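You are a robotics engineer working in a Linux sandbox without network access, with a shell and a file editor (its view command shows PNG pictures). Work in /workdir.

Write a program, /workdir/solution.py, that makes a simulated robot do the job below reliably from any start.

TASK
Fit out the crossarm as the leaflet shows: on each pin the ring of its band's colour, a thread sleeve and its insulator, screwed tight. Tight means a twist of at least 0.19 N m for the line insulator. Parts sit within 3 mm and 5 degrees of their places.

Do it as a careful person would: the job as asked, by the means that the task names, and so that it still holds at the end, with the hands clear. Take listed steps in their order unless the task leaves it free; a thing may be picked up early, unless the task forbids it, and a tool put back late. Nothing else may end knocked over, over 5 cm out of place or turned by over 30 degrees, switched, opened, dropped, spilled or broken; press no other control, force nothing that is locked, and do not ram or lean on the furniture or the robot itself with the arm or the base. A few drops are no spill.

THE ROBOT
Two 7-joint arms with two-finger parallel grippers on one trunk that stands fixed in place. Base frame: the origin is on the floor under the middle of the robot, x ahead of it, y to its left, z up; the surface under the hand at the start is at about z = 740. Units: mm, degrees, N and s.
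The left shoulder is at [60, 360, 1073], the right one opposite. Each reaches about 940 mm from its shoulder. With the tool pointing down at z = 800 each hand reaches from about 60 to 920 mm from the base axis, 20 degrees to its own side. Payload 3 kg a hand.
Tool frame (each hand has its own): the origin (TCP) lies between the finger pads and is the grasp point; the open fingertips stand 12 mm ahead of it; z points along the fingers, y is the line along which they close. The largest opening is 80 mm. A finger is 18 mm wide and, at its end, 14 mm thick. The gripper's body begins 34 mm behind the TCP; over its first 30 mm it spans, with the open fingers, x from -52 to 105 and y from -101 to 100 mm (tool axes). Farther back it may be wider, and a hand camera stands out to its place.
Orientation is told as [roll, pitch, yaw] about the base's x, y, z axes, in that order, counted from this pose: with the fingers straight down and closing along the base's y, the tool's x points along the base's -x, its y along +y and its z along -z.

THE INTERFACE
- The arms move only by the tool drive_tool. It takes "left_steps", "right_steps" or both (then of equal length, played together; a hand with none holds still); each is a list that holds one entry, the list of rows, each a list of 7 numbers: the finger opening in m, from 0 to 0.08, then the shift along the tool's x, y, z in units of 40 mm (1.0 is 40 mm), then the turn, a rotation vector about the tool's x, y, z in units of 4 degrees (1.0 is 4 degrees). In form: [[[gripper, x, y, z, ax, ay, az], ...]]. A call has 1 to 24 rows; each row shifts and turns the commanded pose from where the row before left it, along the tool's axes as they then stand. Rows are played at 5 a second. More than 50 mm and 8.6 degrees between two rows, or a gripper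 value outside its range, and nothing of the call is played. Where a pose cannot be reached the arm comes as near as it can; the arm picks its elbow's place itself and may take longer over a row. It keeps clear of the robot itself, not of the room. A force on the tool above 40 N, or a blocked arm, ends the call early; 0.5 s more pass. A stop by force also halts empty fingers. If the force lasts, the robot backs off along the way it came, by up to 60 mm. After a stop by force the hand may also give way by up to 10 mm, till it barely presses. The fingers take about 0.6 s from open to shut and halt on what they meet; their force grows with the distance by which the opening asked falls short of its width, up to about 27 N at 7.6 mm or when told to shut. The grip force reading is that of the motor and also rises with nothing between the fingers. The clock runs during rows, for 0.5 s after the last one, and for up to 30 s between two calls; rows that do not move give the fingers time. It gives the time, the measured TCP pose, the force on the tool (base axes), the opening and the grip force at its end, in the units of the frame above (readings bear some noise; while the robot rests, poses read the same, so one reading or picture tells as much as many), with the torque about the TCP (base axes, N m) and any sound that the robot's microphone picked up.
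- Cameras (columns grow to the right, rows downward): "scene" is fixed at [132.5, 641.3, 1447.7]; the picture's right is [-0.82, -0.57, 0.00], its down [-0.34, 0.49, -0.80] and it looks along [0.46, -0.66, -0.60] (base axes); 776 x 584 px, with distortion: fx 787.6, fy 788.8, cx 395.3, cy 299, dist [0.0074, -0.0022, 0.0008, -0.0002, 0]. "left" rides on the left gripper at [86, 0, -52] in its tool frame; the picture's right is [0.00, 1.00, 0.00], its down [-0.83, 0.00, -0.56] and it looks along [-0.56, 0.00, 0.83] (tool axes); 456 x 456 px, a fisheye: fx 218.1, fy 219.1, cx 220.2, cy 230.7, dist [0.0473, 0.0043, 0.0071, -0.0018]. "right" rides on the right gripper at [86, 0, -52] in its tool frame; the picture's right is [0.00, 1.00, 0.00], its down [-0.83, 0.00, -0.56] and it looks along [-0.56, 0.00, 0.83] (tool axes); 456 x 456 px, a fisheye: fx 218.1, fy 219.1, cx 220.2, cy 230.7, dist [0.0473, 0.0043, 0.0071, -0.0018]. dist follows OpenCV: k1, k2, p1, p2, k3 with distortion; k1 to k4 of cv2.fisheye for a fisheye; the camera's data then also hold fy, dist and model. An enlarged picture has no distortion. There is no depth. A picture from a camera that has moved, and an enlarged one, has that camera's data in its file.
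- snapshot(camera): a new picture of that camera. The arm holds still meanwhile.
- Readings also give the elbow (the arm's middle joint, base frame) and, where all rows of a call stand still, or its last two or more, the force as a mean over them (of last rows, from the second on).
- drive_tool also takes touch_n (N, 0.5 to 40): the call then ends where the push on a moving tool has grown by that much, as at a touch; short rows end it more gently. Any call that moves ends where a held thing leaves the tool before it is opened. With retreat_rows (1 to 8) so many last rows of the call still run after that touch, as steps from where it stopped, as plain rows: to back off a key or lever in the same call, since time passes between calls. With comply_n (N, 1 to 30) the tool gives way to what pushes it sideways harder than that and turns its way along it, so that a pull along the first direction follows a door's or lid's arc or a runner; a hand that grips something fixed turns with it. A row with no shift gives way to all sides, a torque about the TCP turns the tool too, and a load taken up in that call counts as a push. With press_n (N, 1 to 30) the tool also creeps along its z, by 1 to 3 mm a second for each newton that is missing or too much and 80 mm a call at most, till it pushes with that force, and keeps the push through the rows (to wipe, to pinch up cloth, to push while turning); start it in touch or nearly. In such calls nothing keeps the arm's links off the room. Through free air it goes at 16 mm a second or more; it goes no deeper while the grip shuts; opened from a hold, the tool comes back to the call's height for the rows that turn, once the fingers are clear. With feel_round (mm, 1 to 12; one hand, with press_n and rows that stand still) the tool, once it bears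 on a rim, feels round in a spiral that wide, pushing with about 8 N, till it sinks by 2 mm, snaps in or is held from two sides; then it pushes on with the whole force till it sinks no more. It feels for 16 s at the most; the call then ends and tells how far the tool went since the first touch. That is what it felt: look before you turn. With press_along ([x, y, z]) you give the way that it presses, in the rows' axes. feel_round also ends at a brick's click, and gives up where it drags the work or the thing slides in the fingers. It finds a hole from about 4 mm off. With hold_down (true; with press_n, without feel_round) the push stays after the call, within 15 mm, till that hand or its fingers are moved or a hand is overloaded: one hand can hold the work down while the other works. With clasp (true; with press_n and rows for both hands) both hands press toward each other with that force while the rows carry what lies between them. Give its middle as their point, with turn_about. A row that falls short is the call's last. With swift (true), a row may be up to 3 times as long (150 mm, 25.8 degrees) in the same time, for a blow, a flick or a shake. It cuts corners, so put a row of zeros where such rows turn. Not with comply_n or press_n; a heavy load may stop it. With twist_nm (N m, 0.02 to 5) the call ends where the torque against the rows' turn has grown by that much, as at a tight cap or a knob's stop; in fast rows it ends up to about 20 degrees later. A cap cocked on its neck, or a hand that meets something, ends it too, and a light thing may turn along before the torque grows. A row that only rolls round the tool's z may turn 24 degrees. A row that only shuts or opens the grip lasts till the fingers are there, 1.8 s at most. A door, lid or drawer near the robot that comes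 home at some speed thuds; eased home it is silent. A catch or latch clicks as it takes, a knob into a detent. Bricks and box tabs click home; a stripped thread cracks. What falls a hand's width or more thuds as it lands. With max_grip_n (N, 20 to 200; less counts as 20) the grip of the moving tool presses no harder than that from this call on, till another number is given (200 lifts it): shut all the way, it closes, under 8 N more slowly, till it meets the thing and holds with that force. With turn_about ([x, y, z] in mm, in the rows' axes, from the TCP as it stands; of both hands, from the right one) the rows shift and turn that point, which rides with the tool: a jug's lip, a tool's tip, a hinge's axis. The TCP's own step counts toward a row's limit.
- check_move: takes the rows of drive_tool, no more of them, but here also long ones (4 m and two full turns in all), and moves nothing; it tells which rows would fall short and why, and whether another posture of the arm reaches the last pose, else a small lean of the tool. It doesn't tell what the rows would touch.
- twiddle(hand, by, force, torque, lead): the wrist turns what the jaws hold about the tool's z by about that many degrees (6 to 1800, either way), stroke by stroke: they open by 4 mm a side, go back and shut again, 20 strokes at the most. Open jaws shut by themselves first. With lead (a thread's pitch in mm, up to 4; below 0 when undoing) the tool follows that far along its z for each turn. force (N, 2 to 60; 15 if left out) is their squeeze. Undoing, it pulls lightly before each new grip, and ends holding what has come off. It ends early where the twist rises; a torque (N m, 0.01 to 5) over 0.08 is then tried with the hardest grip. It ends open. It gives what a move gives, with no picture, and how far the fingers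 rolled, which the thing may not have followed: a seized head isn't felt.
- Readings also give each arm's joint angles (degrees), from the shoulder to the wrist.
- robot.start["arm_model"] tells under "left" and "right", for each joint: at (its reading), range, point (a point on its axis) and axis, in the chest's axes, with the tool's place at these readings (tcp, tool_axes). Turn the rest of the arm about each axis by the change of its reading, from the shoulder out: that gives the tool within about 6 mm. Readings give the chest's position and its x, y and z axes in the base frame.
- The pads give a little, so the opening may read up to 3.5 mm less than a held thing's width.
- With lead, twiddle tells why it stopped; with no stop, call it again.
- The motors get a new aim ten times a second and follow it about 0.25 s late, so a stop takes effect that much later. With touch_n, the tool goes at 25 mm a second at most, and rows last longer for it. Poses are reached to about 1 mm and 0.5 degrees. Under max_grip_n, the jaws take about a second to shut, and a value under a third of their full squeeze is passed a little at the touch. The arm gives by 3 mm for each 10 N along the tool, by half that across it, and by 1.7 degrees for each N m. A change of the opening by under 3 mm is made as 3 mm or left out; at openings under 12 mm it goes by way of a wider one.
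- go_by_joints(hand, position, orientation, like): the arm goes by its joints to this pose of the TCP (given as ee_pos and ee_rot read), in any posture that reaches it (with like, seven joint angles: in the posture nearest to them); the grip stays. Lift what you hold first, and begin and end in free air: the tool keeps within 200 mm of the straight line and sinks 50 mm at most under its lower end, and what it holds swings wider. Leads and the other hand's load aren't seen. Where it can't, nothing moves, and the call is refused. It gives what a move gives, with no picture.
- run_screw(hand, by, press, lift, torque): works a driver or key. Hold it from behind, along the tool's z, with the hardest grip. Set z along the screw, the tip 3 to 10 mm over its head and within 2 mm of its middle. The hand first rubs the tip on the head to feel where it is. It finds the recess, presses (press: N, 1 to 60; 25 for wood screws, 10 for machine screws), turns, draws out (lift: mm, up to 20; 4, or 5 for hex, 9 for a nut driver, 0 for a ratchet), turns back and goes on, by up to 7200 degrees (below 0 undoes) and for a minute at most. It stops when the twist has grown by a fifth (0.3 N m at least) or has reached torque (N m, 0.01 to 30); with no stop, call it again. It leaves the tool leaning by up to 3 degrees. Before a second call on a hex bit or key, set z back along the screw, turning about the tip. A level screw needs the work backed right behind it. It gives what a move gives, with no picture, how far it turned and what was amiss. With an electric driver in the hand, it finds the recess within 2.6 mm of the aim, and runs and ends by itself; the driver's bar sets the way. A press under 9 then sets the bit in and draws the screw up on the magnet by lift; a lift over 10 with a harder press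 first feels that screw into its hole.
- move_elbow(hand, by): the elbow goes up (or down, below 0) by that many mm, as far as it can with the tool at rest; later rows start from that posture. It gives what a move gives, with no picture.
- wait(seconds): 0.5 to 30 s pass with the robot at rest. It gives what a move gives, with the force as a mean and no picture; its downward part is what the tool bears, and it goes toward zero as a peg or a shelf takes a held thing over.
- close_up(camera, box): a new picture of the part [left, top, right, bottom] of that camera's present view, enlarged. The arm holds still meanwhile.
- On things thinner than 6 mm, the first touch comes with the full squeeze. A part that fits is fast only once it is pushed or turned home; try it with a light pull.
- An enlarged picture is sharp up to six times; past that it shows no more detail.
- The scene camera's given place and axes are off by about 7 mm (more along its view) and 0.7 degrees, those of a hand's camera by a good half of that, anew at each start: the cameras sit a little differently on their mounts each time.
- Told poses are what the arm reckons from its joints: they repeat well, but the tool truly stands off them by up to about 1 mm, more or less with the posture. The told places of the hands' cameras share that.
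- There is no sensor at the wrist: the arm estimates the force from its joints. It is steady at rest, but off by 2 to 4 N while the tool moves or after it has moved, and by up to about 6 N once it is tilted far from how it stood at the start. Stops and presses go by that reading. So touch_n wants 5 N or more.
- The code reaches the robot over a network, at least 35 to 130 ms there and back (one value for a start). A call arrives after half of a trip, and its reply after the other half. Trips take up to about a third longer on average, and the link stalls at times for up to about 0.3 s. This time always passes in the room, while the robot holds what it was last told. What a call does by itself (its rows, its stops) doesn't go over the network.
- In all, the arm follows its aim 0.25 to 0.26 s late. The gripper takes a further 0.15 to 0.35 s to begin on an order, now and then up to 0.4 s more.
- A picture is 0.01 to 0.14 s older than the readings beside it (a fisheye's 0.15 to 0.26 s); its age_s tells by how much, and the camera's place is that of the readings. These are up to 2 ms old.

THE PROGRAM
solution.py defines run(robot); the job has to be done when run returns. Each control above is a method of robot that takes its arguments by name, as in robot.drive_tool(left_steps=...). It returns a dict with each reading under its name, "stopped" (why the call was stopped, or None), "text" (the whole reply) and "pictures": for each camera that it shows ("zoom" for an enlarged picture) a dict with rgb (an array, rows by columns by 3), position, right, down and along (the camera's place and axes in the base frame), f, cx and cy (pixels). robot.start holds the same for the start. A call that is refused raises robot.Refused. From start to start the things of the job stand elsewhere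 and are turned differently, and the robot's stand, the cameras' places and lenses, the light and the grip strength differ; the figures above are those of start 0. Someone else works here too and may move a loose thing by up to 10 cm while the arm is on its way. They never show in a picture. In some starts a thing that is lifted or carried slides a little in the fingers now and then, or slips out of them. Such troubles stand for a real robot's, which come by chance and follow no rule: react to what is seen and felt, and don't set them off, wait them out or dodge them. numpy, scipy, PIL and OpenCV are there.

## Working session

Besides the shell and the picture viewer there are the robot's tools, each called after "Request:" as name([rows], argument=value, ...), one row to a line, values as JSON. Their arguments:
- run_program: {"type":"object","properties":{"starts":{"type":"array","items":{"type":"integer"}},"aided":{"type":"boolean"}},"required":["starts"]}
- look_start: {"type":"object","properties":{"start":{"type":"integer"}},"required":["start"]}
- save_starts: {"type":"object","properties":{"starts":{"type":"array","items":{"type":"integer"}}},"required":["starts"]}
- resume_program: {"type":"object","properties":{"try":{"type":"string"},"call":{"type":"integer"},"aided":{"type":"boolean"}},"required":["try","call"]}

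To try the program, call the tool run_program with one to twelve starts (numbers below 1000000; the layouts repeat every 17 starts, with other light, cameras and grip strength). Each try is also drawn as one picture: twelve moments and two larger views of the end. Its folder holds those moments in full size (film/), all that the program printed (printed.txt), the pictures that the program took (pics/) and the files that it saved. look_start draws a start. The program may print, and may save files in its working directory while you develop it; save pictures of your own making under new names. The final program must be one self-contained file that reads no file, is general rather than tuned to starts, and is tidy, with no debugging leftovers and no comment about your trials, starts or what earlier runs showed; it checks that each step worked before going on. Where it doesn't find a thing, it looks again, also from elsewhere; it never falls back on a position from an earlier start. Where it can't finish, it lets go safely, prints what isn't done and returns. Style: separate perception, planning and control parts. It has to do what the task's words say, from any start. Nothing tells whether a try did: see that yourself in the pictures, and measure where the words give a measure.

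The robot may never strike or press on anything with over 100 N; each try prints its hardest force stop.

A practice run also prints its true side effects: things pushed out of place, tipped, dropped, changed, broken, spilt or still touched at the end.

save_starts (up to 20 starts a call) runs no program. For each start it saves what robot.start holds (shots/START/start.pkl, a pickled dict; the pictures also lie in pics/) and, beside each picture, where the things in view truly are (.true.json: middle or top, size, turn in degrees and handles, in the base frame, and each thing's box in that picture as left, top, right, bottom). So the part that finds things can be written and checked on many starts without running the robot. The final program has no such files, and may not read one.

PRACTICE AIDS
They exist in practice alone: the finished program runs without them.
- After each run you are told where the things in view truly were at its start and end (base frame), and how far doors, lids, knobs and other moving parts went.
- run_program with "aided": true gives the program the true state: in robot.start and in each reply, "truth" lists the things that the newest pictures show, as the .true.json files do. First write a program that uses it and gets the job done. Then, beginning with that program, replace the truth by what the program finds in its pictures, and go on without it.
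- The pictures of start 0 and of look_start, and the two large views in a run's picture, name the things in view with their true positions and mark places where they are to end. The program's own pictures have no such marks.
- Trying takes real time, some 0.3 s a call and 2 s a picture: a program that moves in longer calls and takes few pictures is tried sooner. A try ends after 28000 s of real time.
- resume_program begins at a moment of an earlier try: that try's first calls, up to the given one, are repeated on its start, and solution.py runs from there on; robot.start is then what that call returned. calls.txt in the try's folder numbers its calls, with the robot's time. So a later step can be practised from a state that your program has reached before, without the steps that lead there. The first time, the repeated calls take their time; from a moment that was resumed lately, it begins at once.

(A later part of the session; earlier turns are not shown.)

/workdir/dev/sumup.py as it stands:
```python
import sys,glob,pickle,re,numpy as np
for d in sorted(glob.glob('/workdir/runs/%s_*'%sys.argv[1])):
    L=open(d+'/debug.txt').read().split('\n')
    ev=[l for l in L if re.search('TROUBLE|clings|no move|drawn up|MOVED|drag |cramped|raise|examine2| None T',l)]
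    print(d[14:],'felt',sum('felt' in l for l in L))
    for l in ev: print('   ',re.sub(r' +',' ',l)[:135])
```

Request:
run_program(starts=[110,111,112,113,114,115,116,117,118,119,120,121], aided=true)

```text
start 110: the program ran to its end; ended at 964 s after 379 calls; force stops 0; side effects: none; picture: runs/047_start110/film.png
truly, at the start (base frame, mm): phase ring middle [688.0, 150.0, 748.0], turned -165.0 degrees; thread sleeve middle [581.0, 9.0, 755.0], turned -94.0 degrees; phase ring middle [474.0, 161.0, 748.0], turned -84.0 degrees; thread sleeve middle [391.0, -31.0, 755.0], turned -2.0 degrees; phase ring middle [564.0, 411.0, 748.0], turned -41.0 degrees; thread sleeve middle [552.0, -109.0, 755.0], turned -90.0 degrees; phase ring middle [406.0, 55.0, 748.0], turned 23.0 degrees; thread sleeve middle [560.0, 205.0, 755.0], turned 156.0 degrees; line insulator middle [782.0, 498.0, 782.0], turned -89.0 degrees; line insulator middle [715.0, 35.0, 782.0], turned 52.0 degrees; line insulator middle [420.0, -169.0, 782.0], turned 67.0 degrees; line insulator middle [714.0, 246.0, 782.0], turned 177.0 degrees; leaflet middle [905.0, 194.0, 873.0], turned -90.0 degrees
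truly, at the end (base frame, mm): phase ring middle [621.0, 420.0, 806.0], turned -179.0 degrees; phase ring middle [620.0, 220.0, 806.0], turned -81.0 degrees; phase ring middle [620.0, 21.0, 806.0], turned -114.0 degrees; phase ring middle [620.0, -180.0, 806.0], turned 10.0 degrees; line insulator middle [620.0, 420.0, 866.0], turned -91.0 degrees; line insulator middle [620.0, 220.0, 866.0], turned 20.0 degrees; line insulator middle [620.0, 20.0, 866.0], turned 106.0 degrees; line insulator middle [620.0, -180.0, 866.0], turned 91.0 degrees
setback: the hand met something on its way to the ring
done

start 111: the program ran to its end; ended at 929 s after 341 calls; force stops 0; side effects: none; picture: runs/047_start111/film.png
truly, at the start (base frame, mm): phase ring middle [491.0, -72.0, 748.0], turned -116.0 degrees; thread sleeve middle [752.0, -258.0, 755.0], turned 50.0 degrees; phase ring middle [805.0, -46.0, 748.0], turned 179.0 degrees; thread sleeve middle [610.0, -86.0, 755.0], turned 125.0 degrees; phase ring middle [632.0, 77.0, 748.0], turned 17.0 degrees; thread sleeve middle [566.0, -93.0, 755.0], turned 18.0 degrees; phase ring middle [612.0, -325.0, 748.0], turned 62.0 degrees; thread sleeve middle [711.0, -105.0, 755.0], turned 12.0 degrees; line insulator middle [834.0, 281.0, 782.0], turned -82.0 degrees; line insulator middle [787.0, -163.0, 782.0], turned -11.0 degrees; line insulator middle [737.0, -355.0, 782.0], turned 131.0 degrees; line insulator middle [747.0, 53.0, 782.0], turned 129.0 degrees
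truly, at the end (base frame, mm): phase ring middle [670.0, 270.0, 806.0], turned -121.0 degrees; thread sleeve middle [670.0, -330.0, 867.0], turned 169.0 degrees; phase ring middle [671.0, 70.0, 806.0], turned 147.0 degrees; phase ring middle [670.0, -130.0, 806.0], turned -63.0 degrees; thread sleeve middle [670.0, 70.0, 867.0], turned -41.0 degrees; phase ring middle [671.0, -330.0, 806.0], turned 101.0 degrees; thread sleeve middle [670.0, -130.0, 867.0], turned 73.0 degrees; line insulator middle [670.0, 270.0, 866.0], turned -91.0 degrees; line insulator middle [670.0, 70.0, 866.0], turned 32.0 degrees; line insulator middle [670.0, -130.0, 866.0], turned -174.0 degrees; line insulator middle [670.0, -330.0, 866.0], turned 40.0 degrees
done

start 112: the program ran to its end; ended at 1097 s after 428 calls; force stops 0; side effects: none; picture: runs/047_start112/film.png
truly, at the start (base frame, mm): phase ring middle [501.0, -294.0, 748.0], turned 110.0 degrees; thread sleeve middle [696.0, -4.0, 755.0], turned -70.0 degrees; phase ring middle [653.0, 107.0, 748.0], turned -164.0 degrees; thread sleeve middle [522.0, 233.0, 755.0], turned 61.0 degrees; phase ring middle [680.0, -134.0, 748.0], turned -142.0 degrees; thread sleeve middle [532.0, 101.0, 755.0], turned -125.0 degrees; phase ring middle [450.0, 8.0, 748.0], turned -161.0 degrees; thread sleeve middle [680.0, -330.0, 755.0], turned 10.0 degrees; line insulator middle [442.0, 142.0, 782.0], turned -10.0 degrees; line insulator middle [690.0, -242.0, 782.0], turned 83.0 degrees; line insulator middle [804.0, -375.0, 782.0], turned 29.0 degrees; line insulator middle [704.0, 343.0, 782.0], turned -98.0 degrees; leaflet middle [866.0, -35.0, 873.0], turned -90.0 degrees
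truly, at the end (base frame, mm): phase ring middle [569.0, 270.0, 806.0], turned 91.0 degrees; phase ring middle [570.0, 70.0, 806.0], turned 138.0 degrees; phase ring middle [570.0, -130.0, 806.0], turned 127.0 degrees; phase ring middle [570.0, -330.0, 806.0], turned 103.0 degrees; line insulator middle [570.0, 270.0, 866.0], turned 6.0 degrees; line insulator middle [570.0, 70.0, 866.0], turned 112.0 degrees; line insulator middle [570.0, -130.0, 866.0], turned 57.0 degrees; line insulator middle [570.0, -330.0, 866.0], turned 174.0 degrees
setback: stopped in row 7 (left hand): the held thing left the tool
setback: the fingers did not get the insulator
done

start 113: the program ran to its end; ended at 969 s after 371 calls; force stops 0; side effects: none; picture: runs/047_start113/film.png
truly, at the start (base frame, mm): phase ring middle [658.0, 18.0, 748.0], turned 101.0 degrees; thread sleeve middle [556.0, -187.0, 755.0], turned 113.0 degrees; phase ring middle [523.0, 67.0, 748.0], turned 101.0 degrees; thread sleeve middle [427.0, -160.0, 755.0], turned 170.0 degrees; phase ring middle [416.0, -28.0, 748.0], turned -132.0 degrees; thread sleeve middle [579.0, -387.0, 755.0], turned 46.0 degrees; phase ring middle [520.0, -110.0, 748.0], turned -52.0 degrees; thread sleeve middle [654.0, -145.0, 755.0], turned -5.0 degrees; line insulator middle [757.0, 332.0, 782.0], turned -75.0 degrees; line insulator middle [719.0, -287.0, 782.0], turned -86.0 degrees; line insulator middle [767.0, -444.0, 782.0], turned 47.0 degrees; line insulator middle [695.0, 226.0, 782.0], turned -94.0 degrees
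truly, at the end (base frame, mm): phase ring middle [620.0, 220.0, 806.0], turned -140.0 degrees; phase ring middle [620.0, 20.0, 806.0], turned 46.0 degrees; phase ring middle [619.0, -180.0, 806.0], turned -150.0 degrees; phase ring middle [620.0, -380.0, 806.0], turned -17.0 degrees; line insulator middle [620.0, 220.0, 866.0], turned -92.0 degrees; line insulator middle [620.0, 20.0, 866.0], turned -67.0 degrees; line insulator middle [620.0, -180.0, 866.0], turned 60.0 degrees; line insulator middle [620.0, -380.0, 866.0], turned -64.0 degrees
done

start 114: the program ran to its end; ended at 948 s after 359 calls; force stops 0; side effects: none; picture: runs/047_start114/film.png
truly, at the start (base frame, mm): phase ring middle [715.0, 82.0, 748.0], turned -48.0 degrees; thread sleeve middle [457.0, 45.0, 755.0], turned -40.0 degrees; phase ring middle [695.0, 149.0, 748.0], turned -8.0 degrees; thread sleeve middle [585.0, 121.0, 755.0], turned 90.0 degrees; phase ring middle [666.0, 479.0, 748.0], turned 1.0 degrees; thread sleeve middle [754.0, 14.0, 755.0], turned 32.0 degrees; phase ring middle [832.0, -244.0, 748.0], turned -111.0 degrees; thread sleeve middle [575.0, 218.0, 755.0], turned -73.0 degrees; line insulator middle [728.0, 332.0, 782.0], turned 8.0 degrees; line insulator middle [727.0, -179.0, 782.0], turned 157.0 degrees; line insulator middle [490.0, -56.0, 782.0], turned 23.0 degrees; line insulator middle [525.0, 423.0, 782.0], turned 173.0 degrees
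truly, at the end (base frame, mm): phase ring middle [621.0, 420.0, 806.0], turned -79.0 degrees; phase ring middle [620.0, 220.0, 806.0], turned -72.0 degrees; phase ring middle [620.0, 20.0, 806.0], turned 61.0 degrees; thread sleeve middle [620.0, -180.0, 867.0], turned 61.0 degrees; phase ring middle [620.0, -180.0, 806.0], turned 144.0 degrees; line insulator middle [620.0, 420.0, 866.0], turned 33.0 degrees; line insulator middle [620.0, 20.0, 866.0], turned -163.0 degrees; line insulator middle [620.0, 220.0, 866.0], turned 49.0 degrees; line insulator middle [620.0, -180.0, 866.0], turned 102.0 degrees
setback: the fingers did not get the ring
done

start 115: the program ran to its end; ended at 986 s after 373 calls; force stops 0; side effects: none; picture: runs/047_start115/film.png
truly, at the start (base frame, mm): phase ring middle [729.0, -64.0, 748.0], turned -51.0 degrees; thread sleeve middle [497.0, 65.0, 755.0], turned -110.0 degrees; phase ring middle [536.0, 403.0, 748.0], turned 43.0 degrees; thread sleeve middle [788.0, -131.0, 755.0], turned -109.0 degrees; phase ring middle [579.0, 180.0, 748.0], turned 160.0 degrees; thread sleeve middle [560.0, 50.0, 755.0], turned 76.0 degrees; phase ring middle [743.0, 22.0, 748.0], turned 37.0 degrees; thread sleeve middle [541.0, 120.0, 755.0], turned -125.0 degrees; line insulator middle [776.0, 492.0, 782.0], turned 6.0 degrees; line insulator middle [379.0, -117.0, 782.0], turned 146.0 degrees; line insulator middle [817.0, -247.0, 782.0], turned 48.0 degrees; line insulator middle [727.0, 241.0, 782.0], turned -91.0 degrees; leaflet middle [896.0, 112.0, 873.0], turned -88.0 degrees
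truly, at the end (base frame, mm): phase ring middle [620.0, 419.0, 806.0], turned -119.0 degrees; phase ring middle [620.0, 221.0, 806.0], turned -19.0 degrees; thread sleeve middle [620.0, -180.0, 867.0], turned -107.0 degrees; phase ring middle [620.0, 20.0, 806.0], turned -100.0 degrees; phase ring middle [619.0, -180.0, 806.0], turned -1.0 degrees; line insulator middle [620.0, 420.0, 866.0], turned -6.0 degrees; line insulator middle [620.0, 220.0, 866.0], turned -174.0 degrees; line insulator middle [620.0, 20.0, 866.0], turned 67.0 degrees; line insulator middle [620.0, -180.0, 866.0], turned 1.0 degrees
setback: the fingers did not get the ring
setback: stopped in row 5 (right hand): the held thing left the tool
setback: stopped in row 5 (right hand): the held thing left the tool
done

start 116: the program ran to its end; ended at 965 s after 359 calls; force stops 1, the hardest at 43 N; side effects: none; picture: runs/047_start116/film.png
truly, at the start (base frame, mm): phase ring middle [491.0, -17.0, 748.0], turned -85.0 degrees; thread sleeve middle [617.0, 16.0, 755.0], turned -60.0 degrees; phase ring middle [651.0, 167.0, 748.0], turned -72.0 degrees; thread sleeve middle [405.0, 143.0, 755.0], turned 47.0 degrees; phase ring middle [524.0, 166.0, 748.0], turned 56.0 degrees; thread sleeve middle [533.0, 92.0, 755.0], turned -173.0 degrees; phase ring middle [450.0, -131.0, 748.0], turned 40.0 degrees; thread sleeve middle [684.0, 37.0, 755.0], turned -14.0 degrees; line insulator middle [725.0, 434.0, 782.0], turned -54.0 degrees; line insulator middle [680.0, -112.0, 782.0], turned -57.0 degrees; line insulator middle [840.0, -231.0, 782.0], turned -120.0 degrees; line insulator middle [441.0, 351.0, 782.0], turned 106.0 degrees; leaflet middle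 [867.0, 58.0, 873.0], turned -90.0 degrees
truly, at the end (base frame, mm): phase ring middle [570.0, 370.0, 806.0], turned -113.0 degrees; phase ring middle [570.0, 169.0, 806.0], turned 13.0 degrees; phase ring middle [571.0, -31.0, 806.0], turned 5.0 degrees; phase ring middle [569.0, -230.0, 806.0], turned 63.0 degrees; line insulator middle [570.0, 370.0, 866.0], turned -50.0 degrees; line insulator middle [570.0, 170.0, 866.0], turned -37.0 degrees; line insulator middle [570.0, -30.0, 866.0], turned -80.0 degrees; line insulator middle [570.0, -230.0, 866.0], turned -87.0 degrees
setback: the fingers did not get the sleeve
done

start 117: the program ran to its end; ended at 968 s after 381 calls; force stops 0; side effects: none; picture: runs/047_start117/film.png
truly, at the start (base frame, mm): phase ring middle [536.0, 34.0, 748.0], turned -81.0 degrees; thread sleeve middle [464.0, 65.0, 755.0], turned 87.0 degrees; phase ring middle [448.0, 225.0, 748.0], turned 50.0 degrees; thread sleeve middle [545.0, 122.0, 755.0], turned 51.0 degrees; phase ring middle [541.0, -79.0, 748.0], turned 31.0 degrees; thread sleeve middle [489.0, -252.0, 755.0], turned -137.0 degrees; phase ring middle [684.0, 29.0, 748.0], turned -1.0 degrees; thread sleeve middle [514.0, -137.0, 755.0], turned -5.0 degrees; line insulator middle [691.0, 339.0, 782.0], turned 145.0 degrees; line insulator middle [749.0, -87.0, 782.0], turned 105.0 degrees; line insulator middle [740.0, -294.0, 782.0], turned -37.0 degrees; line insulator middle [720.0, 112.0, 782.0], turned -79.0 degrees
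truly, at the end (base frame, mm): phase ring middle [619.0, 320.0, 806.0], turned -119.0 degrees; phase ring middle [621.0, 120.0, 806.0], turned 0.0 degrees; phase ring middle [620.0, -80.0, 806.0], turned 114.0 degrees; thread sleeve middle [621.0, -280.0, 867.0], turned -122.0 degrees; phase ring middle [620.0, -280.0, 806.0], turned -131.0 degrees; line insulator middle [620.0, 320.0, 866.0], turned 126.0 degrees; line insulator middle [620.0, 120.0, 866.0], turned 145.0 degrees; line insulator middle [620.0, -80.0, 866.0], turned -12.0 degrees; line insulator middle [620.0, -280.0, 866.0], turned -154.0 degrees
setback: the fingers did not get the ring
done

start 118: the program ran to its end; ended at 963 s after 355 calls; force stops 0; side effects: none; picture: runs/047_start118/film.png
truly, at the start (base frame, mm): phase ring middle [484.0, -84.0, 748.0], turned 90.0 degrees; thread sleeve middle [710.0, -44.0, 755.0], turned 179.0 degrees; phase ring middle [510.0, 87.0, 748.0], turned -153.0 degrees; thread sleeve middle [682.0, 12.0, 755.0], turned 22.0 degrees; phase ring middle [414.0, 112.0, 748.0], turned 62.0 degrees; thread sleeve middle [455.0, -198.0, 755.0], turned 39.0 degrees; phase ring middle [611.0, -85.0, 748.0], turned 22.0 degrees; thread sleeve middle [665.0, -376.0, 755.0], turned 95.0 degrees; line insulator middle [678.0, 361.0, 782.0], turned 96.0 degrees; line insulator middle [686.0, -241.0, 782.0], turned -149.0 degrees; line insulator middle [339.0, -196.0, 782.0], turned -71.0 degrees; line insulator middle [773.0, 250.0, 782.0], turned -175.0 degrees; leaflet middle [860.0, -23.0, 873.0], turned -89.0 degrees
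truly, at the end (base frame, mm): phase ring middle [570.0, 270.0, 806.0], turned -144.0 degrees; phase ring middle [570.0, 70.0, 806.0], turned 139.0 degrees; phase ring middle [571.0, -130.0, 806.0], turned 55.0 degrees; line insulator middle [570.0, 270.0, 866.0], turned 76.0 degrees; line insulator middle [570.0, -130.0, 866.0], turned -143.0 degrees; line insulator middle [570.0, 70.0, 866.0], turned -44.0 degrees; line insulator middle [570.0, -330.0, 866.0], turned 82.0 degrees
done

start 119: the program ran to its end; ended at 860 s after 324 calls; force stops 0; side effects: none; picture: runs/047_start119/film.png
truly, at the start (base frame, mm): phase ring middle [652.0, -66.0, 748.0], turned -134.0 degrees; thread sleeve middle [633.0, 15.0, 755.0], turned 92.0 degrees; phase ring middle [404.0, 84.0, 748.0], turned 161.0 degrees; thread sleeve middle [528.0, -49.0, 755.0], turned 104.0 degrees; phase ring middle [474.0, 169.0, 748.0], turned 162.0 degrees; thread sleeve middle [453.0, -149.0, 755.0], turned -146.0 degrees; phase ring middle [704.0, -376.0, 748.0], turned 51.0 degrees; thread sleeve middle [537.0, 73.0, 755.0], turned -6.0 degrees; line insulator middle [710.0, 307.0, 782.0], turned -7.0 degrees; line insulator middle [690.0, -166.0, 782.0], turned -138.0 degrees; line insulator middle [422.0, -250.0, 782.0], turned 165.0 degrees; line insulator middle [690.0, 190.0, 782.0], turned -119.0 degrees; leaflet middle [864.0, -30.0, 873.0], turned -90.0 degrees
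truly, at the end (base frame, mm): phase ring middle [571.0, 270.0, 806.0], turned -175.0 degrees; thread sleeve middle [570.0, 70.0, 867.0], turned 18.0 degrees; phase ring middle [571.0, 70.0, 806.0], turned 179.0 degrees; phase ring middle [569.0, -130.0, 806.0], turned 94.0 degrees; thread sleeve middle [570.0, 270.0, 867.0], turned 119.0 degrees; line insulator middle [570.0, 270.0, 866.0], turned -17.0 degrees; line insulator middle [570.0, 70.0, 866.0], turned -92.0 degrees; line insulator middle [570.0, -130.0, 866.0], turned -178.0 degrees; line insulator middle [570.0, -330.0, 866.0], turned -143.0 degrees
done

start 120: the program ran to its end; ended at 866 s after 325 calls; force stops 0; side effects: none; picture: runs/047_start120/film.png
truly, at the start (base frame, mm): phase ring middle [414.0, 56.0, 748.0], turned -143.0 degrees; thread sleeve middle [679.0, 300.0, 755.0], turned 117.0 degrees; phase ring middle [616.0, 105.0, 748.0], turned 43.0 degrees; thread sleeve middle [499.0, 249.0, 755.0], turned 26.0 degrees; phase ring middle [481.0, 123.0, 748.0], turned 13.0 degrees; thread sleeve middle [508.0, 59.0, 755.0], turned 160.0 degrees; phase ring middle [625.0, 174.0, 748.0], turned 148.0 degrees; thread sleeve middle [688.0, 9.0, 755.0], turned 19.0 degrees; line insulator middle [835.0, 462.0, 782.0], turned -115.0 degrees; line insulator middle [369.0, -96.0, 782.0], turned 11.0 degrees; line insulator middle [764.0, -237.0, 782.0], turned 164.0 degrees; line insulator middle [358.0, 339.0, 782.0], turned -13.0 degrees
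truly, at the end (base frame, mm): phase ring middle [571.0, 420.0, 806.0], turned -80.0 degrees; phase ring middle [570.0, 220.0, 806.0], turned -16.0 degrees; phase ring middle [570.0, 20.0, 806.0], turned -64.0 degrees; phase ring middle [570.0, -180.0, 806.0], turned 14.0 degrees; line insulator middle [570.0, 420.0, 866.0], turned -136.0 degrees; line insulator middle [570.0, 220.0, 866.0], turned 54.0 degrees; line insulator middle [570.0, 20.0, 866.0], turned -175.0 degrees; line insulator middle [570.0, -180.0, 866.0], turned -142.0 degrees
done

start 121: the program ran to its end; ended at 967 s after 354 calls; force stops 0; side effects: none; picture: runs/047_start121/film.png
truly, at the start (base frame, mm): phase ring middle [661.0, -56.0, 748.0], turned 98.0 degrees; thread sleeve middle [524.0, 67.0, 755.0], turned 136.0 degrees; phase ring middle [531.0, 255.0, 748.0], turned -116.0 degrees; thread sleeve middle [766.0, 120.0, 755.0], turned -22.0 degrees; phase ring middle [558.0, 4.0, 748.0], turned 48.0 degrees; thread sleeve middle [679.0, 123.0, 755.0], turned -124.0 degrees; phase ring middle [713.0, -348.0, 748.0], turned 101.0 degrees; thread sleeve middle [708.0, 67.0, 755.0], turned 99.0 degrees; line insulator middle [764.0, 382.0, 782.0], turned 63.0 degrees; line insulator middle [717.0, -200.0, 782.0], turned 174.0 degrees; line insulator middle [578.0, -383.0, 782.0], turned 73.0 degrees; line insulator middle [728.0, 224.0, 782.0], turned -102.0 degrees; leaflet middle [914.0, 20.0, 873.0], turned -90.0 degrees
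truly, at the end (base frame, mm): phase ring middle [620.0, 320.0, 806.0], turned 45.0 degrees; phase ring middle [620.0, 121.0, 806.0], turned 178.0 degrees; phase ring middle [620.0, -80.0, 806.0], turned 112.0 degrees; phase ring middle [619.0, -280.0, 806.0], turned 1.0 degrees; line insulator middle [620.0, 320.0, 866.0], turned 58.0 degrees; line insulator middle [620.0, 120.0, 866.0], turned -164.0 degrees; line insulator middle [620.0, -80.0, 866.0], turned 103.0 degrees; line insulator middle [620.0, -280.0, 866.0], turned -131.0 degrees
done
```

```bash
cd /workdir/dev; ls; cat build.sh; python3 sumup.py 047 | tail -40
```

```text
bores.pkl
build.sh
e1.py
e2.py
e3.py
e4.py
e5.py
e6.py
e7.py
e8.py
exp_cling.py
exp_cling2.py
exp_drop.py
exp_head.py
exp_near.py
exp_slip.py
exp_thread.py
exp_thread2.py
exp_tight.py
final_v1.py
holds_017.pkl
holds_021.pkl
holds_022.pkl
holds_025.pkl
lib0.py
mk_holds.py
mont.py
rp.py
src
src_v1
src_v2
src_v3
src_v4
stops.py
sumup.py
t1.py
t10.py
t2.py
t20.py
t21.py
t22.py
t23.py
t24.py
t25.py
t26.py
t27.py
t28.py
t29.py
t3.py
t30.py
t31.py
t32.py
t33.py
t34.py
t35.py
t36.py
t37.py
t38.py
t4.py
t40.py
t41.py
t42.py
t43.py
t44.py
t45.py
t46.py
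t5.py
t6.py
t7.py
t8.py
t9.py
truth.py
vis.py
wrap.py
x1.py
x2.py
x3.py
#!/bin/bash
# build.sh [final | experiment.py]
cd /workdir/dev
if [ "$1" = final ]; then cat src/*.py | grep -v '^ *DBG(' > ../solution.py
else cat src/*.py $1 wrap.py > ../solution.py; fi
python3 -m py_compile ../solution.py && rm -rf ../__pycache__
047_start110 felt 1
    [60] drag yellow 7.52 0 [-12.5 -21.65 0. ] T:[-0.8, -2.1, 0.0]/0
    [72] drag yellow 18.49 0 [43.3 25. 0. ] T:[-1.3, -1.5, 0.0]/0
    [84] pick left yellow 8.38 34.9 [-0.3 -0.45 0.03] 9 9 pin cramped T:[-0.1, -1.8, 0.0]/0
    [122] hold red 0.75 [1.5 0.7 2.6] 0 MOVED T:[-1.1, 0.9, -2.2]/0 0
    [134] TROUBLE work_on ['red', 'ring'] the hand met something on its way to the ring 
047_start111 felt 0
    [105] examine2 [631.18 77.55 748. ] [0. 0. 1.] 0.64 T:[0.8, -0.6, 0.0]/0
047_start112 felt 1
    [148] TROUBLE work_on ['yellow', 'sleeve'] stopped in row 7 (left hand): the held thing left the tool 
    [162] examine2 [517.58 275.91 750.4 ] [-0.11 0.99 0. ] 0.88 T:[-0.6, 0.1, 0.6]/90
    [223] examine2 [372.04 -27.39 750.4 ] [ 0.71 -0.71 0. ] 0.86 T:[-0.0, -0.6, 0.6]/90
    [396] TROUBLE work_on ['blue', 'insulator'] the fingers did not get the insulator 
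047_start113 felt 1
    [66] pick left yellow 19.77 35.0 [ 0.17 -0.01 0.34] 22 22 pin cramped T:[0.8, 0.5, 0.0]/0
    [104] examine2 [416.76 -28.69 748. ] [0. 0. 1.] 0.69 T:[-0.8, 0.7, 0.0]/0
047_start114 felt 1
    [79] TROUBLE work_on ['green', 'ring'] the fingers did not get the ring 
    [90] examine2 [680.19 74.67 748. ] [0. 0. 1.] 0.76 T:[-1.2, 0.3, 0.0]/0
047_start115 felt 0
    [69] TROUBLE work_on ['yellow', 'ring'] the fingers did not get the ring 
    [294] TROUBLE work_on ['red', 'insulator'] stopped in row 5 (right hand): the held thing left the tool 
    [308] TROUBLE work_on ['red', 'insulator'] stopped in row 5 (right hand): the held thing left the tool 
047_start116 felt 1
    [148] TROUBLE work_on ['yellow', 'sleeve'] the fingers did not get the sleeve 
    [350] drawn up 10.3
047_start117 felt 2
    [87] TROUBLE work_on ['green', 'ring'] the fingers did not get the ring 
    [137] drag blue 5.69 0 [ 0. -50. 0.] T:[-0.3, 0.8, 0.0]/0
    [147] examine2 [684.92 -20.67 748. ] [0. 0. 1.] 0.63 T:[0.1, 0.7, 0.0]/0
    [152] pick right blue 9.4 35.1 [ 0.59 -0. -1.15] 1 1 pin cramped T:[0.1, -0.3, 0.0]/0
    [165] on pin ring None T:[-0.1, 0.7, 0.0]/0
047_start118 felt 1
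047_start119 felt 0
047_start120 felt 0
047_start121 felt 0
    [174] no move
    [178] no move
```

```bash
cd /workdir/dev; rm -rf src_v5; cp -r src src_v5; ./build.sh final; wc -l ../solution.py; awk 'length>120' ../solution.py; grep -n "DBG\|TRUE\|_tb" ../solution.py; python3 -m pyflakes ../solution.py 2>&1 | head; sed -n 1,330p ../solution.py
```

```text
1944 ../solution.py
python3.13: No module named pyflakes
"""Fit out the crossarm: a ring, a thread sleeve and an insulator on each pin.

Parts of this file: the job's model, perception, planning, control, the job.
Units are mm, degrees, N and N m; places are in the base frame.
"""
import itertools
from contextlib import suppress
from dataclasses import dataclass, field, replace
from functools import cached_property, lru_cache

import cv2
import numpy as np
from scipy.optimize import least_squares
from scipy.spatial.transform import Rotation
from scipy.stats import qmc

# ============================================================================
# Model: what the leaflet asks for, and the shapes of the things and the hand
# ============================================================================

HANDS = ("left", "right")
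BAND_COLOURS = ("yellow", "green", "red", "blue")
INSULATOR_FOR = {"yellow": "brown", "green": "brown", "red": "brown", "blue": "white"}
KIND_OF = {**dict.fromkeys(BAND_COLOURS, "ring"), "orange": "sleeve",
           "brown": "insulator", "white": "insulator"}
STEPS = ("ring", "sleeve", "insulator")

UP = np.array([0.0, 0.0, 1.0])
TABLE_Z = 740.0
BAR_BOTTOM, BAR_TOP, NUT_TOP, PIN_STEP, PIN_TOP = TABLE_Z + np.array([12, 52, 58, 109, 140.0])
BAR_HALF_WIDTH, BAND_HALF_LENGTH, BAR_OVERHANG, PIN_SPACING = 20.0, 34.0, 45.0, 200.0
LEAFLET_HALF_WIDTH, LEAFLET_LEAN, LEAFLET_HEIGHT, LEAFLET_DEPTH = 210.0, 125.0, 265.0, 193.0

# Round parts as convex pieces, each a list of (radius, height over the foot).
PROFILE = {
    "ring": [[(17, 0), (18, 1), (18, 15), (17, 16)]],
    "sleeve": [[(10, 0), (10.4, 1), (10.4, 27), (9, 31)]],
    "insulator": [[(37, 0), (39.5, 4.5), (39, 16), (33, 33.5), (20, 46)],
                  [(20, 46), (20, 56)],
                  [(20, 56), (25, 61), (25, 72), (21, 80.5), (11, 85)]],
}
HEIGHT = {"ring": 16.0, "sleeve": 31.0, "insulator": 85.0}
RADIUS = {"ring": 18.0, "sleeve": 10.5, "insulator": 40.0}
GRIP_WIDTH = {"ring": 36.0, "sleeve": 21.0, "insulator": 50.0}
SEAT_Z = {"ring": NUT_TOP, "sleeve": PIN_TOP - 28.0, "insulator": PIN_TOP - 57.0}
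RESTING_TILTS = {"ring": (0, 90), "sleeve": (0, 90, 180), "insulator": (0, 104, 180)}
RING_HOLE, THREAD_PITCH, THREAD_LENGTH = 9.0, 4.0, 12.0

TOOL_DOWN = np.diag([-1.0, 1.0, -1.0])
FINGER_TIP, PALM, CAMERA_IN_TOOL = 12.0, 34.0, (86.0, 0.0, -52.0)


def unit(vector):
    return vector / np.linalg.norm(vector)


def turn(axis, degrees):
    return Rotation.from_rotvec(np.radians(degrees) * np.asarray(axis, float)).as_matrix()


def angle_between(a, b):
    return np.degrees(np.arccos(np.clip(unit(a) @ unit(b), -1, 1)))


def heading(degrees):
    return np.array([np.cos(np.radians(degrees)), np.sin(np.radians(degrees)), 0.0])


def bearing(vector):
    return np.degrees(np.arctan2(vector[1], vector[0]))


def wrap(degrees):
    return (degrees + 180.0) % 360.0 - 180.0


def at_height(point, z):
    return np.array([point[0], point[1], z], float)


def shortest_turn(a, b):
    """The least rotation that takes direction a to direction b."""
    axis = np.cross(a, b)
    if np.linalg.norm(axis) < 1e-9:
        return np.eye(3) if a @ b > 0 else turn(unit(np.cross(a, [0.6, 0.8, 0.1])), 180)
    return turn(unit(axis), angle_between(a, b))


@dataclass(frozen=True, eq=False)
class Pose:
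    """A frame: its origin, and its axes as the columns of a matrix."""
    origin: np.ndarray
    axes: np.ndarray = field(default_factory=lambda: np.eye(3))

    def apply(self, points):
        return np.asarray(points, float) @ self.axes.T + self.origin

    def local(self, points):
        return (np.asarray(points, float) - self.origin) @ self.axes

    def __matmul__(self, other):
        return Pose(self.apply(other.origin), self.axes @ other.axes)

    def inverse(self):
        return Pose(-self.origin @ self.axes, self.axes.T)

    def shifted(self, by):
        return Pose(self.origin + by, self.axes)

    def at_height(self, z):
        return Pose(at_height(self.origin, z), self.axes)

    @property
    def axis(self):
        return self.axes[:, 2]


def angle_apart(one, other):
    """The angle of the turn from one pose to another."""
    return np.degrees(np.arccos(np.clip((np.sum(one.axes * other.axes) - 1) / 2, -1, 1)))


def box_corners(low, high):
    return np.array(list(itertools.product(*zip(low, high))), float)


def lathe(profile, sides=48):
    a = np.linspace(0, 2 * np.pi, sides, endpoint=False)
    return np.vstack([np.c_[r * np.cos(a), r * np.sin(a), np.full(sides, z)] for r, z in profile])


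SHAPE = {kind: [lathe(piece) for piece in pieces] for kind, pieces in PROFILE.items()}
NUT_SHAPE = lathe([(14.5, BAR_TOP - TABLE_Z), (14.5, NUT_TOP + 1.2 - TABLE_Z)], 6) @ turn(UP, 30)
PIN_SHAPE = [lathe([(r, z - TABLE_Z) for r, z in piece]) for piece in (
    [(8, NUT_TOP), (8, PIN_STEP), (6.5, PIN_STEP + 3)],
    [(6.5, PIN_STEP + 3), (6.5, PIN_TOP - 2), (5, PIN_TOP)])]


def finger_boxes(opening):
    """The fingers as boxes (low corner, high corner) in the tool frame."""
    half = opening / 2
    one = [((-9, half, -6), (9, half + 14, FINGER_TIP)),
           ((-10, half + 5, -18), (10, half + 21, -6)),
           ((-11, half + 8, -PALM), (11, half + 27, -18))]
    return one + [((lo[0], -hi[1], lo[2]), (hi[0], -lo[1], hi[2])) for lo, hi in one]


BODY_BOXES = [((-20, -105, -85), (20, 105, -PALM)),      # palm
              ((-32, -105, -150), (32, 105, -85)),       # back of the hand
              ((-45, -45, -190), (45, 45, -105)),        # flange
              ((-53, -16, -86), (-20, 16, -44)),         # box beside the palm
              ((72, -13, -80), (98, 13, -48)),           # camera
              ((98, -13, -80), (106, 13, -59)),
              ((20, -6, -100), (72, 6, -68))]            # camera stalk


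def resting(kind, place, tilt=0.0, direction=0.0):
    """A part's pose on the table: its middle over the place, its top tilted toward the direction."""
    axes = turn(UP, direction) @ turn([0, 1, 0], tilt)
    lowest = min((piece @ axes[2]).min() for piece in SHAPE[kind])
    return Pose(at_height(place - axes[:, 2] * HEIGHT[kind] / 2, TABLE_Z - lowest), axes)


@dataclass(eq=False)
class Part:
    """A loose part. Its frame has the origin at its foot and z along its axis."""
    colour: str
    pose: Pose
    quality: float = 1.0

    @property
    def kind(self):
        return KIND_OF[self.colour]

    @property
    def middle(self):
        return self.pose.apply([0, 0, HEIGHT[self.kind] / 2])

    @property
    def lies(self):
        return abs(self.pose.axis[2]) < 0.7

    def pieces(self):
        return [self.pose.apply(piece) for piece in SHAPE[self.kind]]

    def reversed(self):
        return replace(self, pose=self.pose @ Pose(UP * HEIGHT[self.kind], turn([0, 1, 0], 180)))


@dataclass(eq=False)
class Pin:
    """A pin. Its frame lies on the table under it, with x along the crossarm."""
    colour: str
    pose: Pose
    seen_by: dict = field(default_factory=dict)
    mounted: list = field(default_factory=list)     # the kinds of part that were put on it
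    done: list = field(default_factory=list)        # those that were then found to sit right

    def place(self, hand=None):
        """Where the pin stands as that hand reckons it."""
        return self.seen_by.get(hand, self.pose).origin

    def colour_for(self, kind):
        return {"ring": self.colour, "sleeve": "orange", "insulator": INSULATOR_FOR[self.colour]}[kind]

    def pieces(self):
        on_pin = [piece + UP * (SEAT_Z[kind] - TABLE_Z) for kind in self.mounted for piece in SHAPE[kind]]
        return [self.pose.apply(piece) for piece in [NUT_SHAPE, *PIN_SHAPE, *on_pin]]


@dataclass(eq=False)
class Bench:
    """All that is known to be on the table."""
    pins: list
    leaflet: Pose = None
    parts: list = field(default_factory=list)

    @property
    def bar(self):
        """The crossarm's frame: on the table under its middle, x along it."""
        ends = self.pins[0].pose.origin, self.pins[-1].pose.origin
        return Pose(at_height(np.mean(ends, 0), TABLE_Z), turn(UP, bearing(ends[1] - ends[0])))

    def bar_boxes(self):
        """The crossarm's tube and its two feet, in its own frame."""
        half = 1.5 * PIN_SPACING + BAR_OVERHANG
        boxes = [((-half, -BAR_HALF_WIDTH, BAR_BOTTOM - TABLE_Z), (half, BAR_HALF_WIDTH, BAR_TOP - TABLE_Z))]
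        for x in (-PIN_SPACING, PIN_SPACING):
            boxes += [((x - 24, -42, 0), (x + 24, 42, 16)), ((x - 16, -26, 0), (x + 16, 26, 42))]
        return boxes

    def fixed_pieces(self, but=None):
        pieces = [self.bar.apply(box_corners(*box)) for box in self.bar_boxes()]
        pieces += [piece for pin in self.pins if pin is not but for piece in pin.pieces()]
        if self.leaflet is not None:
            levels = np.linspace(0, 1, 23)
            for pair in zip(levels, levels[1:]):
                pieces.append(self.leaflet.apply(
                    [(x, y, share * LEAFLET_HEIGHT) for y in (-LEAFLET_HALF_WIDTH, LEAFLET_HALF_WIDTH) for share in pair
                     for x in (share * LEAFLET_LEAN, LEAFLET_DEPTH + share * (LEAFLET_LEAN - LEAFLET_DEPTH))]))
        return pieces

    def pieces(self, *but):
        """The convex pieces of all things but these pins and parts."""
        pin = next((thing for thing in but if thing in self.pins), None)
        return self.fixed_pieces(pin) + [piece for part in self.parts if part not in but for piece in part.pieces()]

    def still_loose(self, colour):
        """How many parts of a colour are not fitted yet."""
        return sum(pin.colour_for(KIND_OF[colour]) == colour and KIND_OF[colour] not in pin.done for pin in self.pins)


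# ============================================================================
# Perception
# ============================================================================

def ramp(value, zero, one):
    return np.clip((value - zero) / (one - zero), 0, 1)


# How much a pixel looks like a material, from 0 to 1. a is log(red / green),
# b is log(green / blue) and v is log(brightness), all relative to the table.
LOOKS_LIKE = {
    "yellow": lambda a, b, v: np.minimum(ramp(b, 0.15, 0.5), ramp(np.abs(a) - 0.15 * b, 0.2, 0.08)),
    "green": lambda a, b, v: np.minimum(ramp(a, -0.13, -0.35), ramp(b, -0.2, -0.05)),
    "blue": lambda a, b, v: ramp(b + 0.4 * a, -0.35, -0.6) * (a < 0.05) * (b < -0.3),
    "red": lambda a, b, v: np.minimum(ramp(a, 0.15, 0.45), np.maximum(
        ramp(b - 0.45 * a, -0.2, -0.3), ramp(v + 0.3 * a, -0.25, -0.1) * (b < 0.03))),
    "orange": lambda a, b, v: np.minimum.reduce([ramp(a - 0.15 * b, 0.08, 0.26), ramp(b, 0.05, 0.2), np.maximum(
        ramp(v + 1.2 * a, 0.15, 0.35), ramp(b, 0.45, 0.6))]),
    "brown": lambda a, b, v: np.minimum.reduce([ramp(a, 0.1, 0.26), ramp(v + 1.2 * a, 0.45, 0.25),
                                                ramp(b, 0.65, 0.5), ramp(b - 0.45 * a, -0.35, -0.25)]),
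    "white": lambda a, b, v: np.minimum.reduce([ramp(b + 0.2 * np.maximum(v, -0.4), -0.03, -0.11),
                                                ramp(b, -0.45, -0.35), ramp(np.abs(a + 0.04), 0.2, 0.12),
                                                ramp(v, -1.0, -0.75)]),
}


def sample(image, pixels):
    """Bilinear look-up at an array of (column, row)."""
    flat = np.asarray(pixels, np.float32).reshape(-1, 2)
    if not len(flat):
        return np.zeros(np.shape(pixels)[:-1] + image.shape[2:], image.dtype)
    rows = np.resize(flat, (-(-len(flat) // 512), 512, 2))
    out = cv2.remap(image, rows, None, cv2.INTER_LINEAR, borderMode=cv2.BORDER_REPLICATE)
    return out.reshape(-1, *image.shape[2:])[:len(flat)].reshape(np.shape(pixels)[:-1] + image.shape[2:])


class View:
    """A picture with its camera. mount corrects where the camera sits (shift, turn)."""

    def __init__(self, picture, tool=None, opening=0.0, mount=np.zeros(6), table_colour=None):
        self.picture, self.tool, self.opening = picture, tool, opening
        self.rgb = picture["rgb"]
        self.size = np.array(self.rgb.shape[1::-1])
        self.fisheye = picture.get("model") == "fisheye"
        self.focal = np.array([picture["f"], picture.get("fy", picture["f"])])
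        self.centre = np.array([picture["cx"], picture["cy"]])
        axes = np.array([picture["right"], picture["down"], picture["along"]], float).T
        self.told = Pose(np.array(picture["position"], float), Rotation.from_matrix(axes).as_matrix())
        self.set_mount(mount)
        self._looks = {}
        self.table_colour = self._measure_table() if table_colour is None else table_colour

    def set_mount(self, mount):
        self.camera = self.told @ Pose(mount[:3], Rotation.from_rotvec(mount[3:], degrees=True).as_matrix())

    def _bend(self, angle):
        k = self.picture["dist"]
        return angle * (1 + k[0] * angle ** 2 + k[1] * angle ** 4 + k[2] * angle ** 6 + k[3] * angle ** 8)

    def project(self, points):
        seen = self.camera.local(points)
        if self.fisheye:
            off = np.maximum(np.hypot(seen[..., 0], seen[..., 1]), 1e-9)
            scale = self._bend(np.minimum(np.arctan2(off, seen[..., 2]), 1.7)) / off
        else:
            scale = 1 / np.maximum(seen[..., 2], 1.0)
        return seen[..., :2] * scale[..., None] * self.focal + self.centre

    def on_level(self, pixels, z):
        """Where the rays of these pixels meet the level z."""
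        flat = (np.asarray(pixels, float) - self.centre) / self.focal
        if self.fisheye:
            off = np.maximum(np.linalg.norm(flat, axis=-1, keepdims=True), 1e-9)
            angles = np.linspace(0, 1.5, 300)
            flat = flat * np.tan(np.interp(off, self._bend(angles), angles)) / off
        rays = np.concatenate([flat, np.ones_like(flat[..., :1])], -1) @ self.camera.axes.T
        return self.camera.origin + rays * (z - self.camera.origin[2]) / np.minimum(rays[..., 2:], -1e-3)
```

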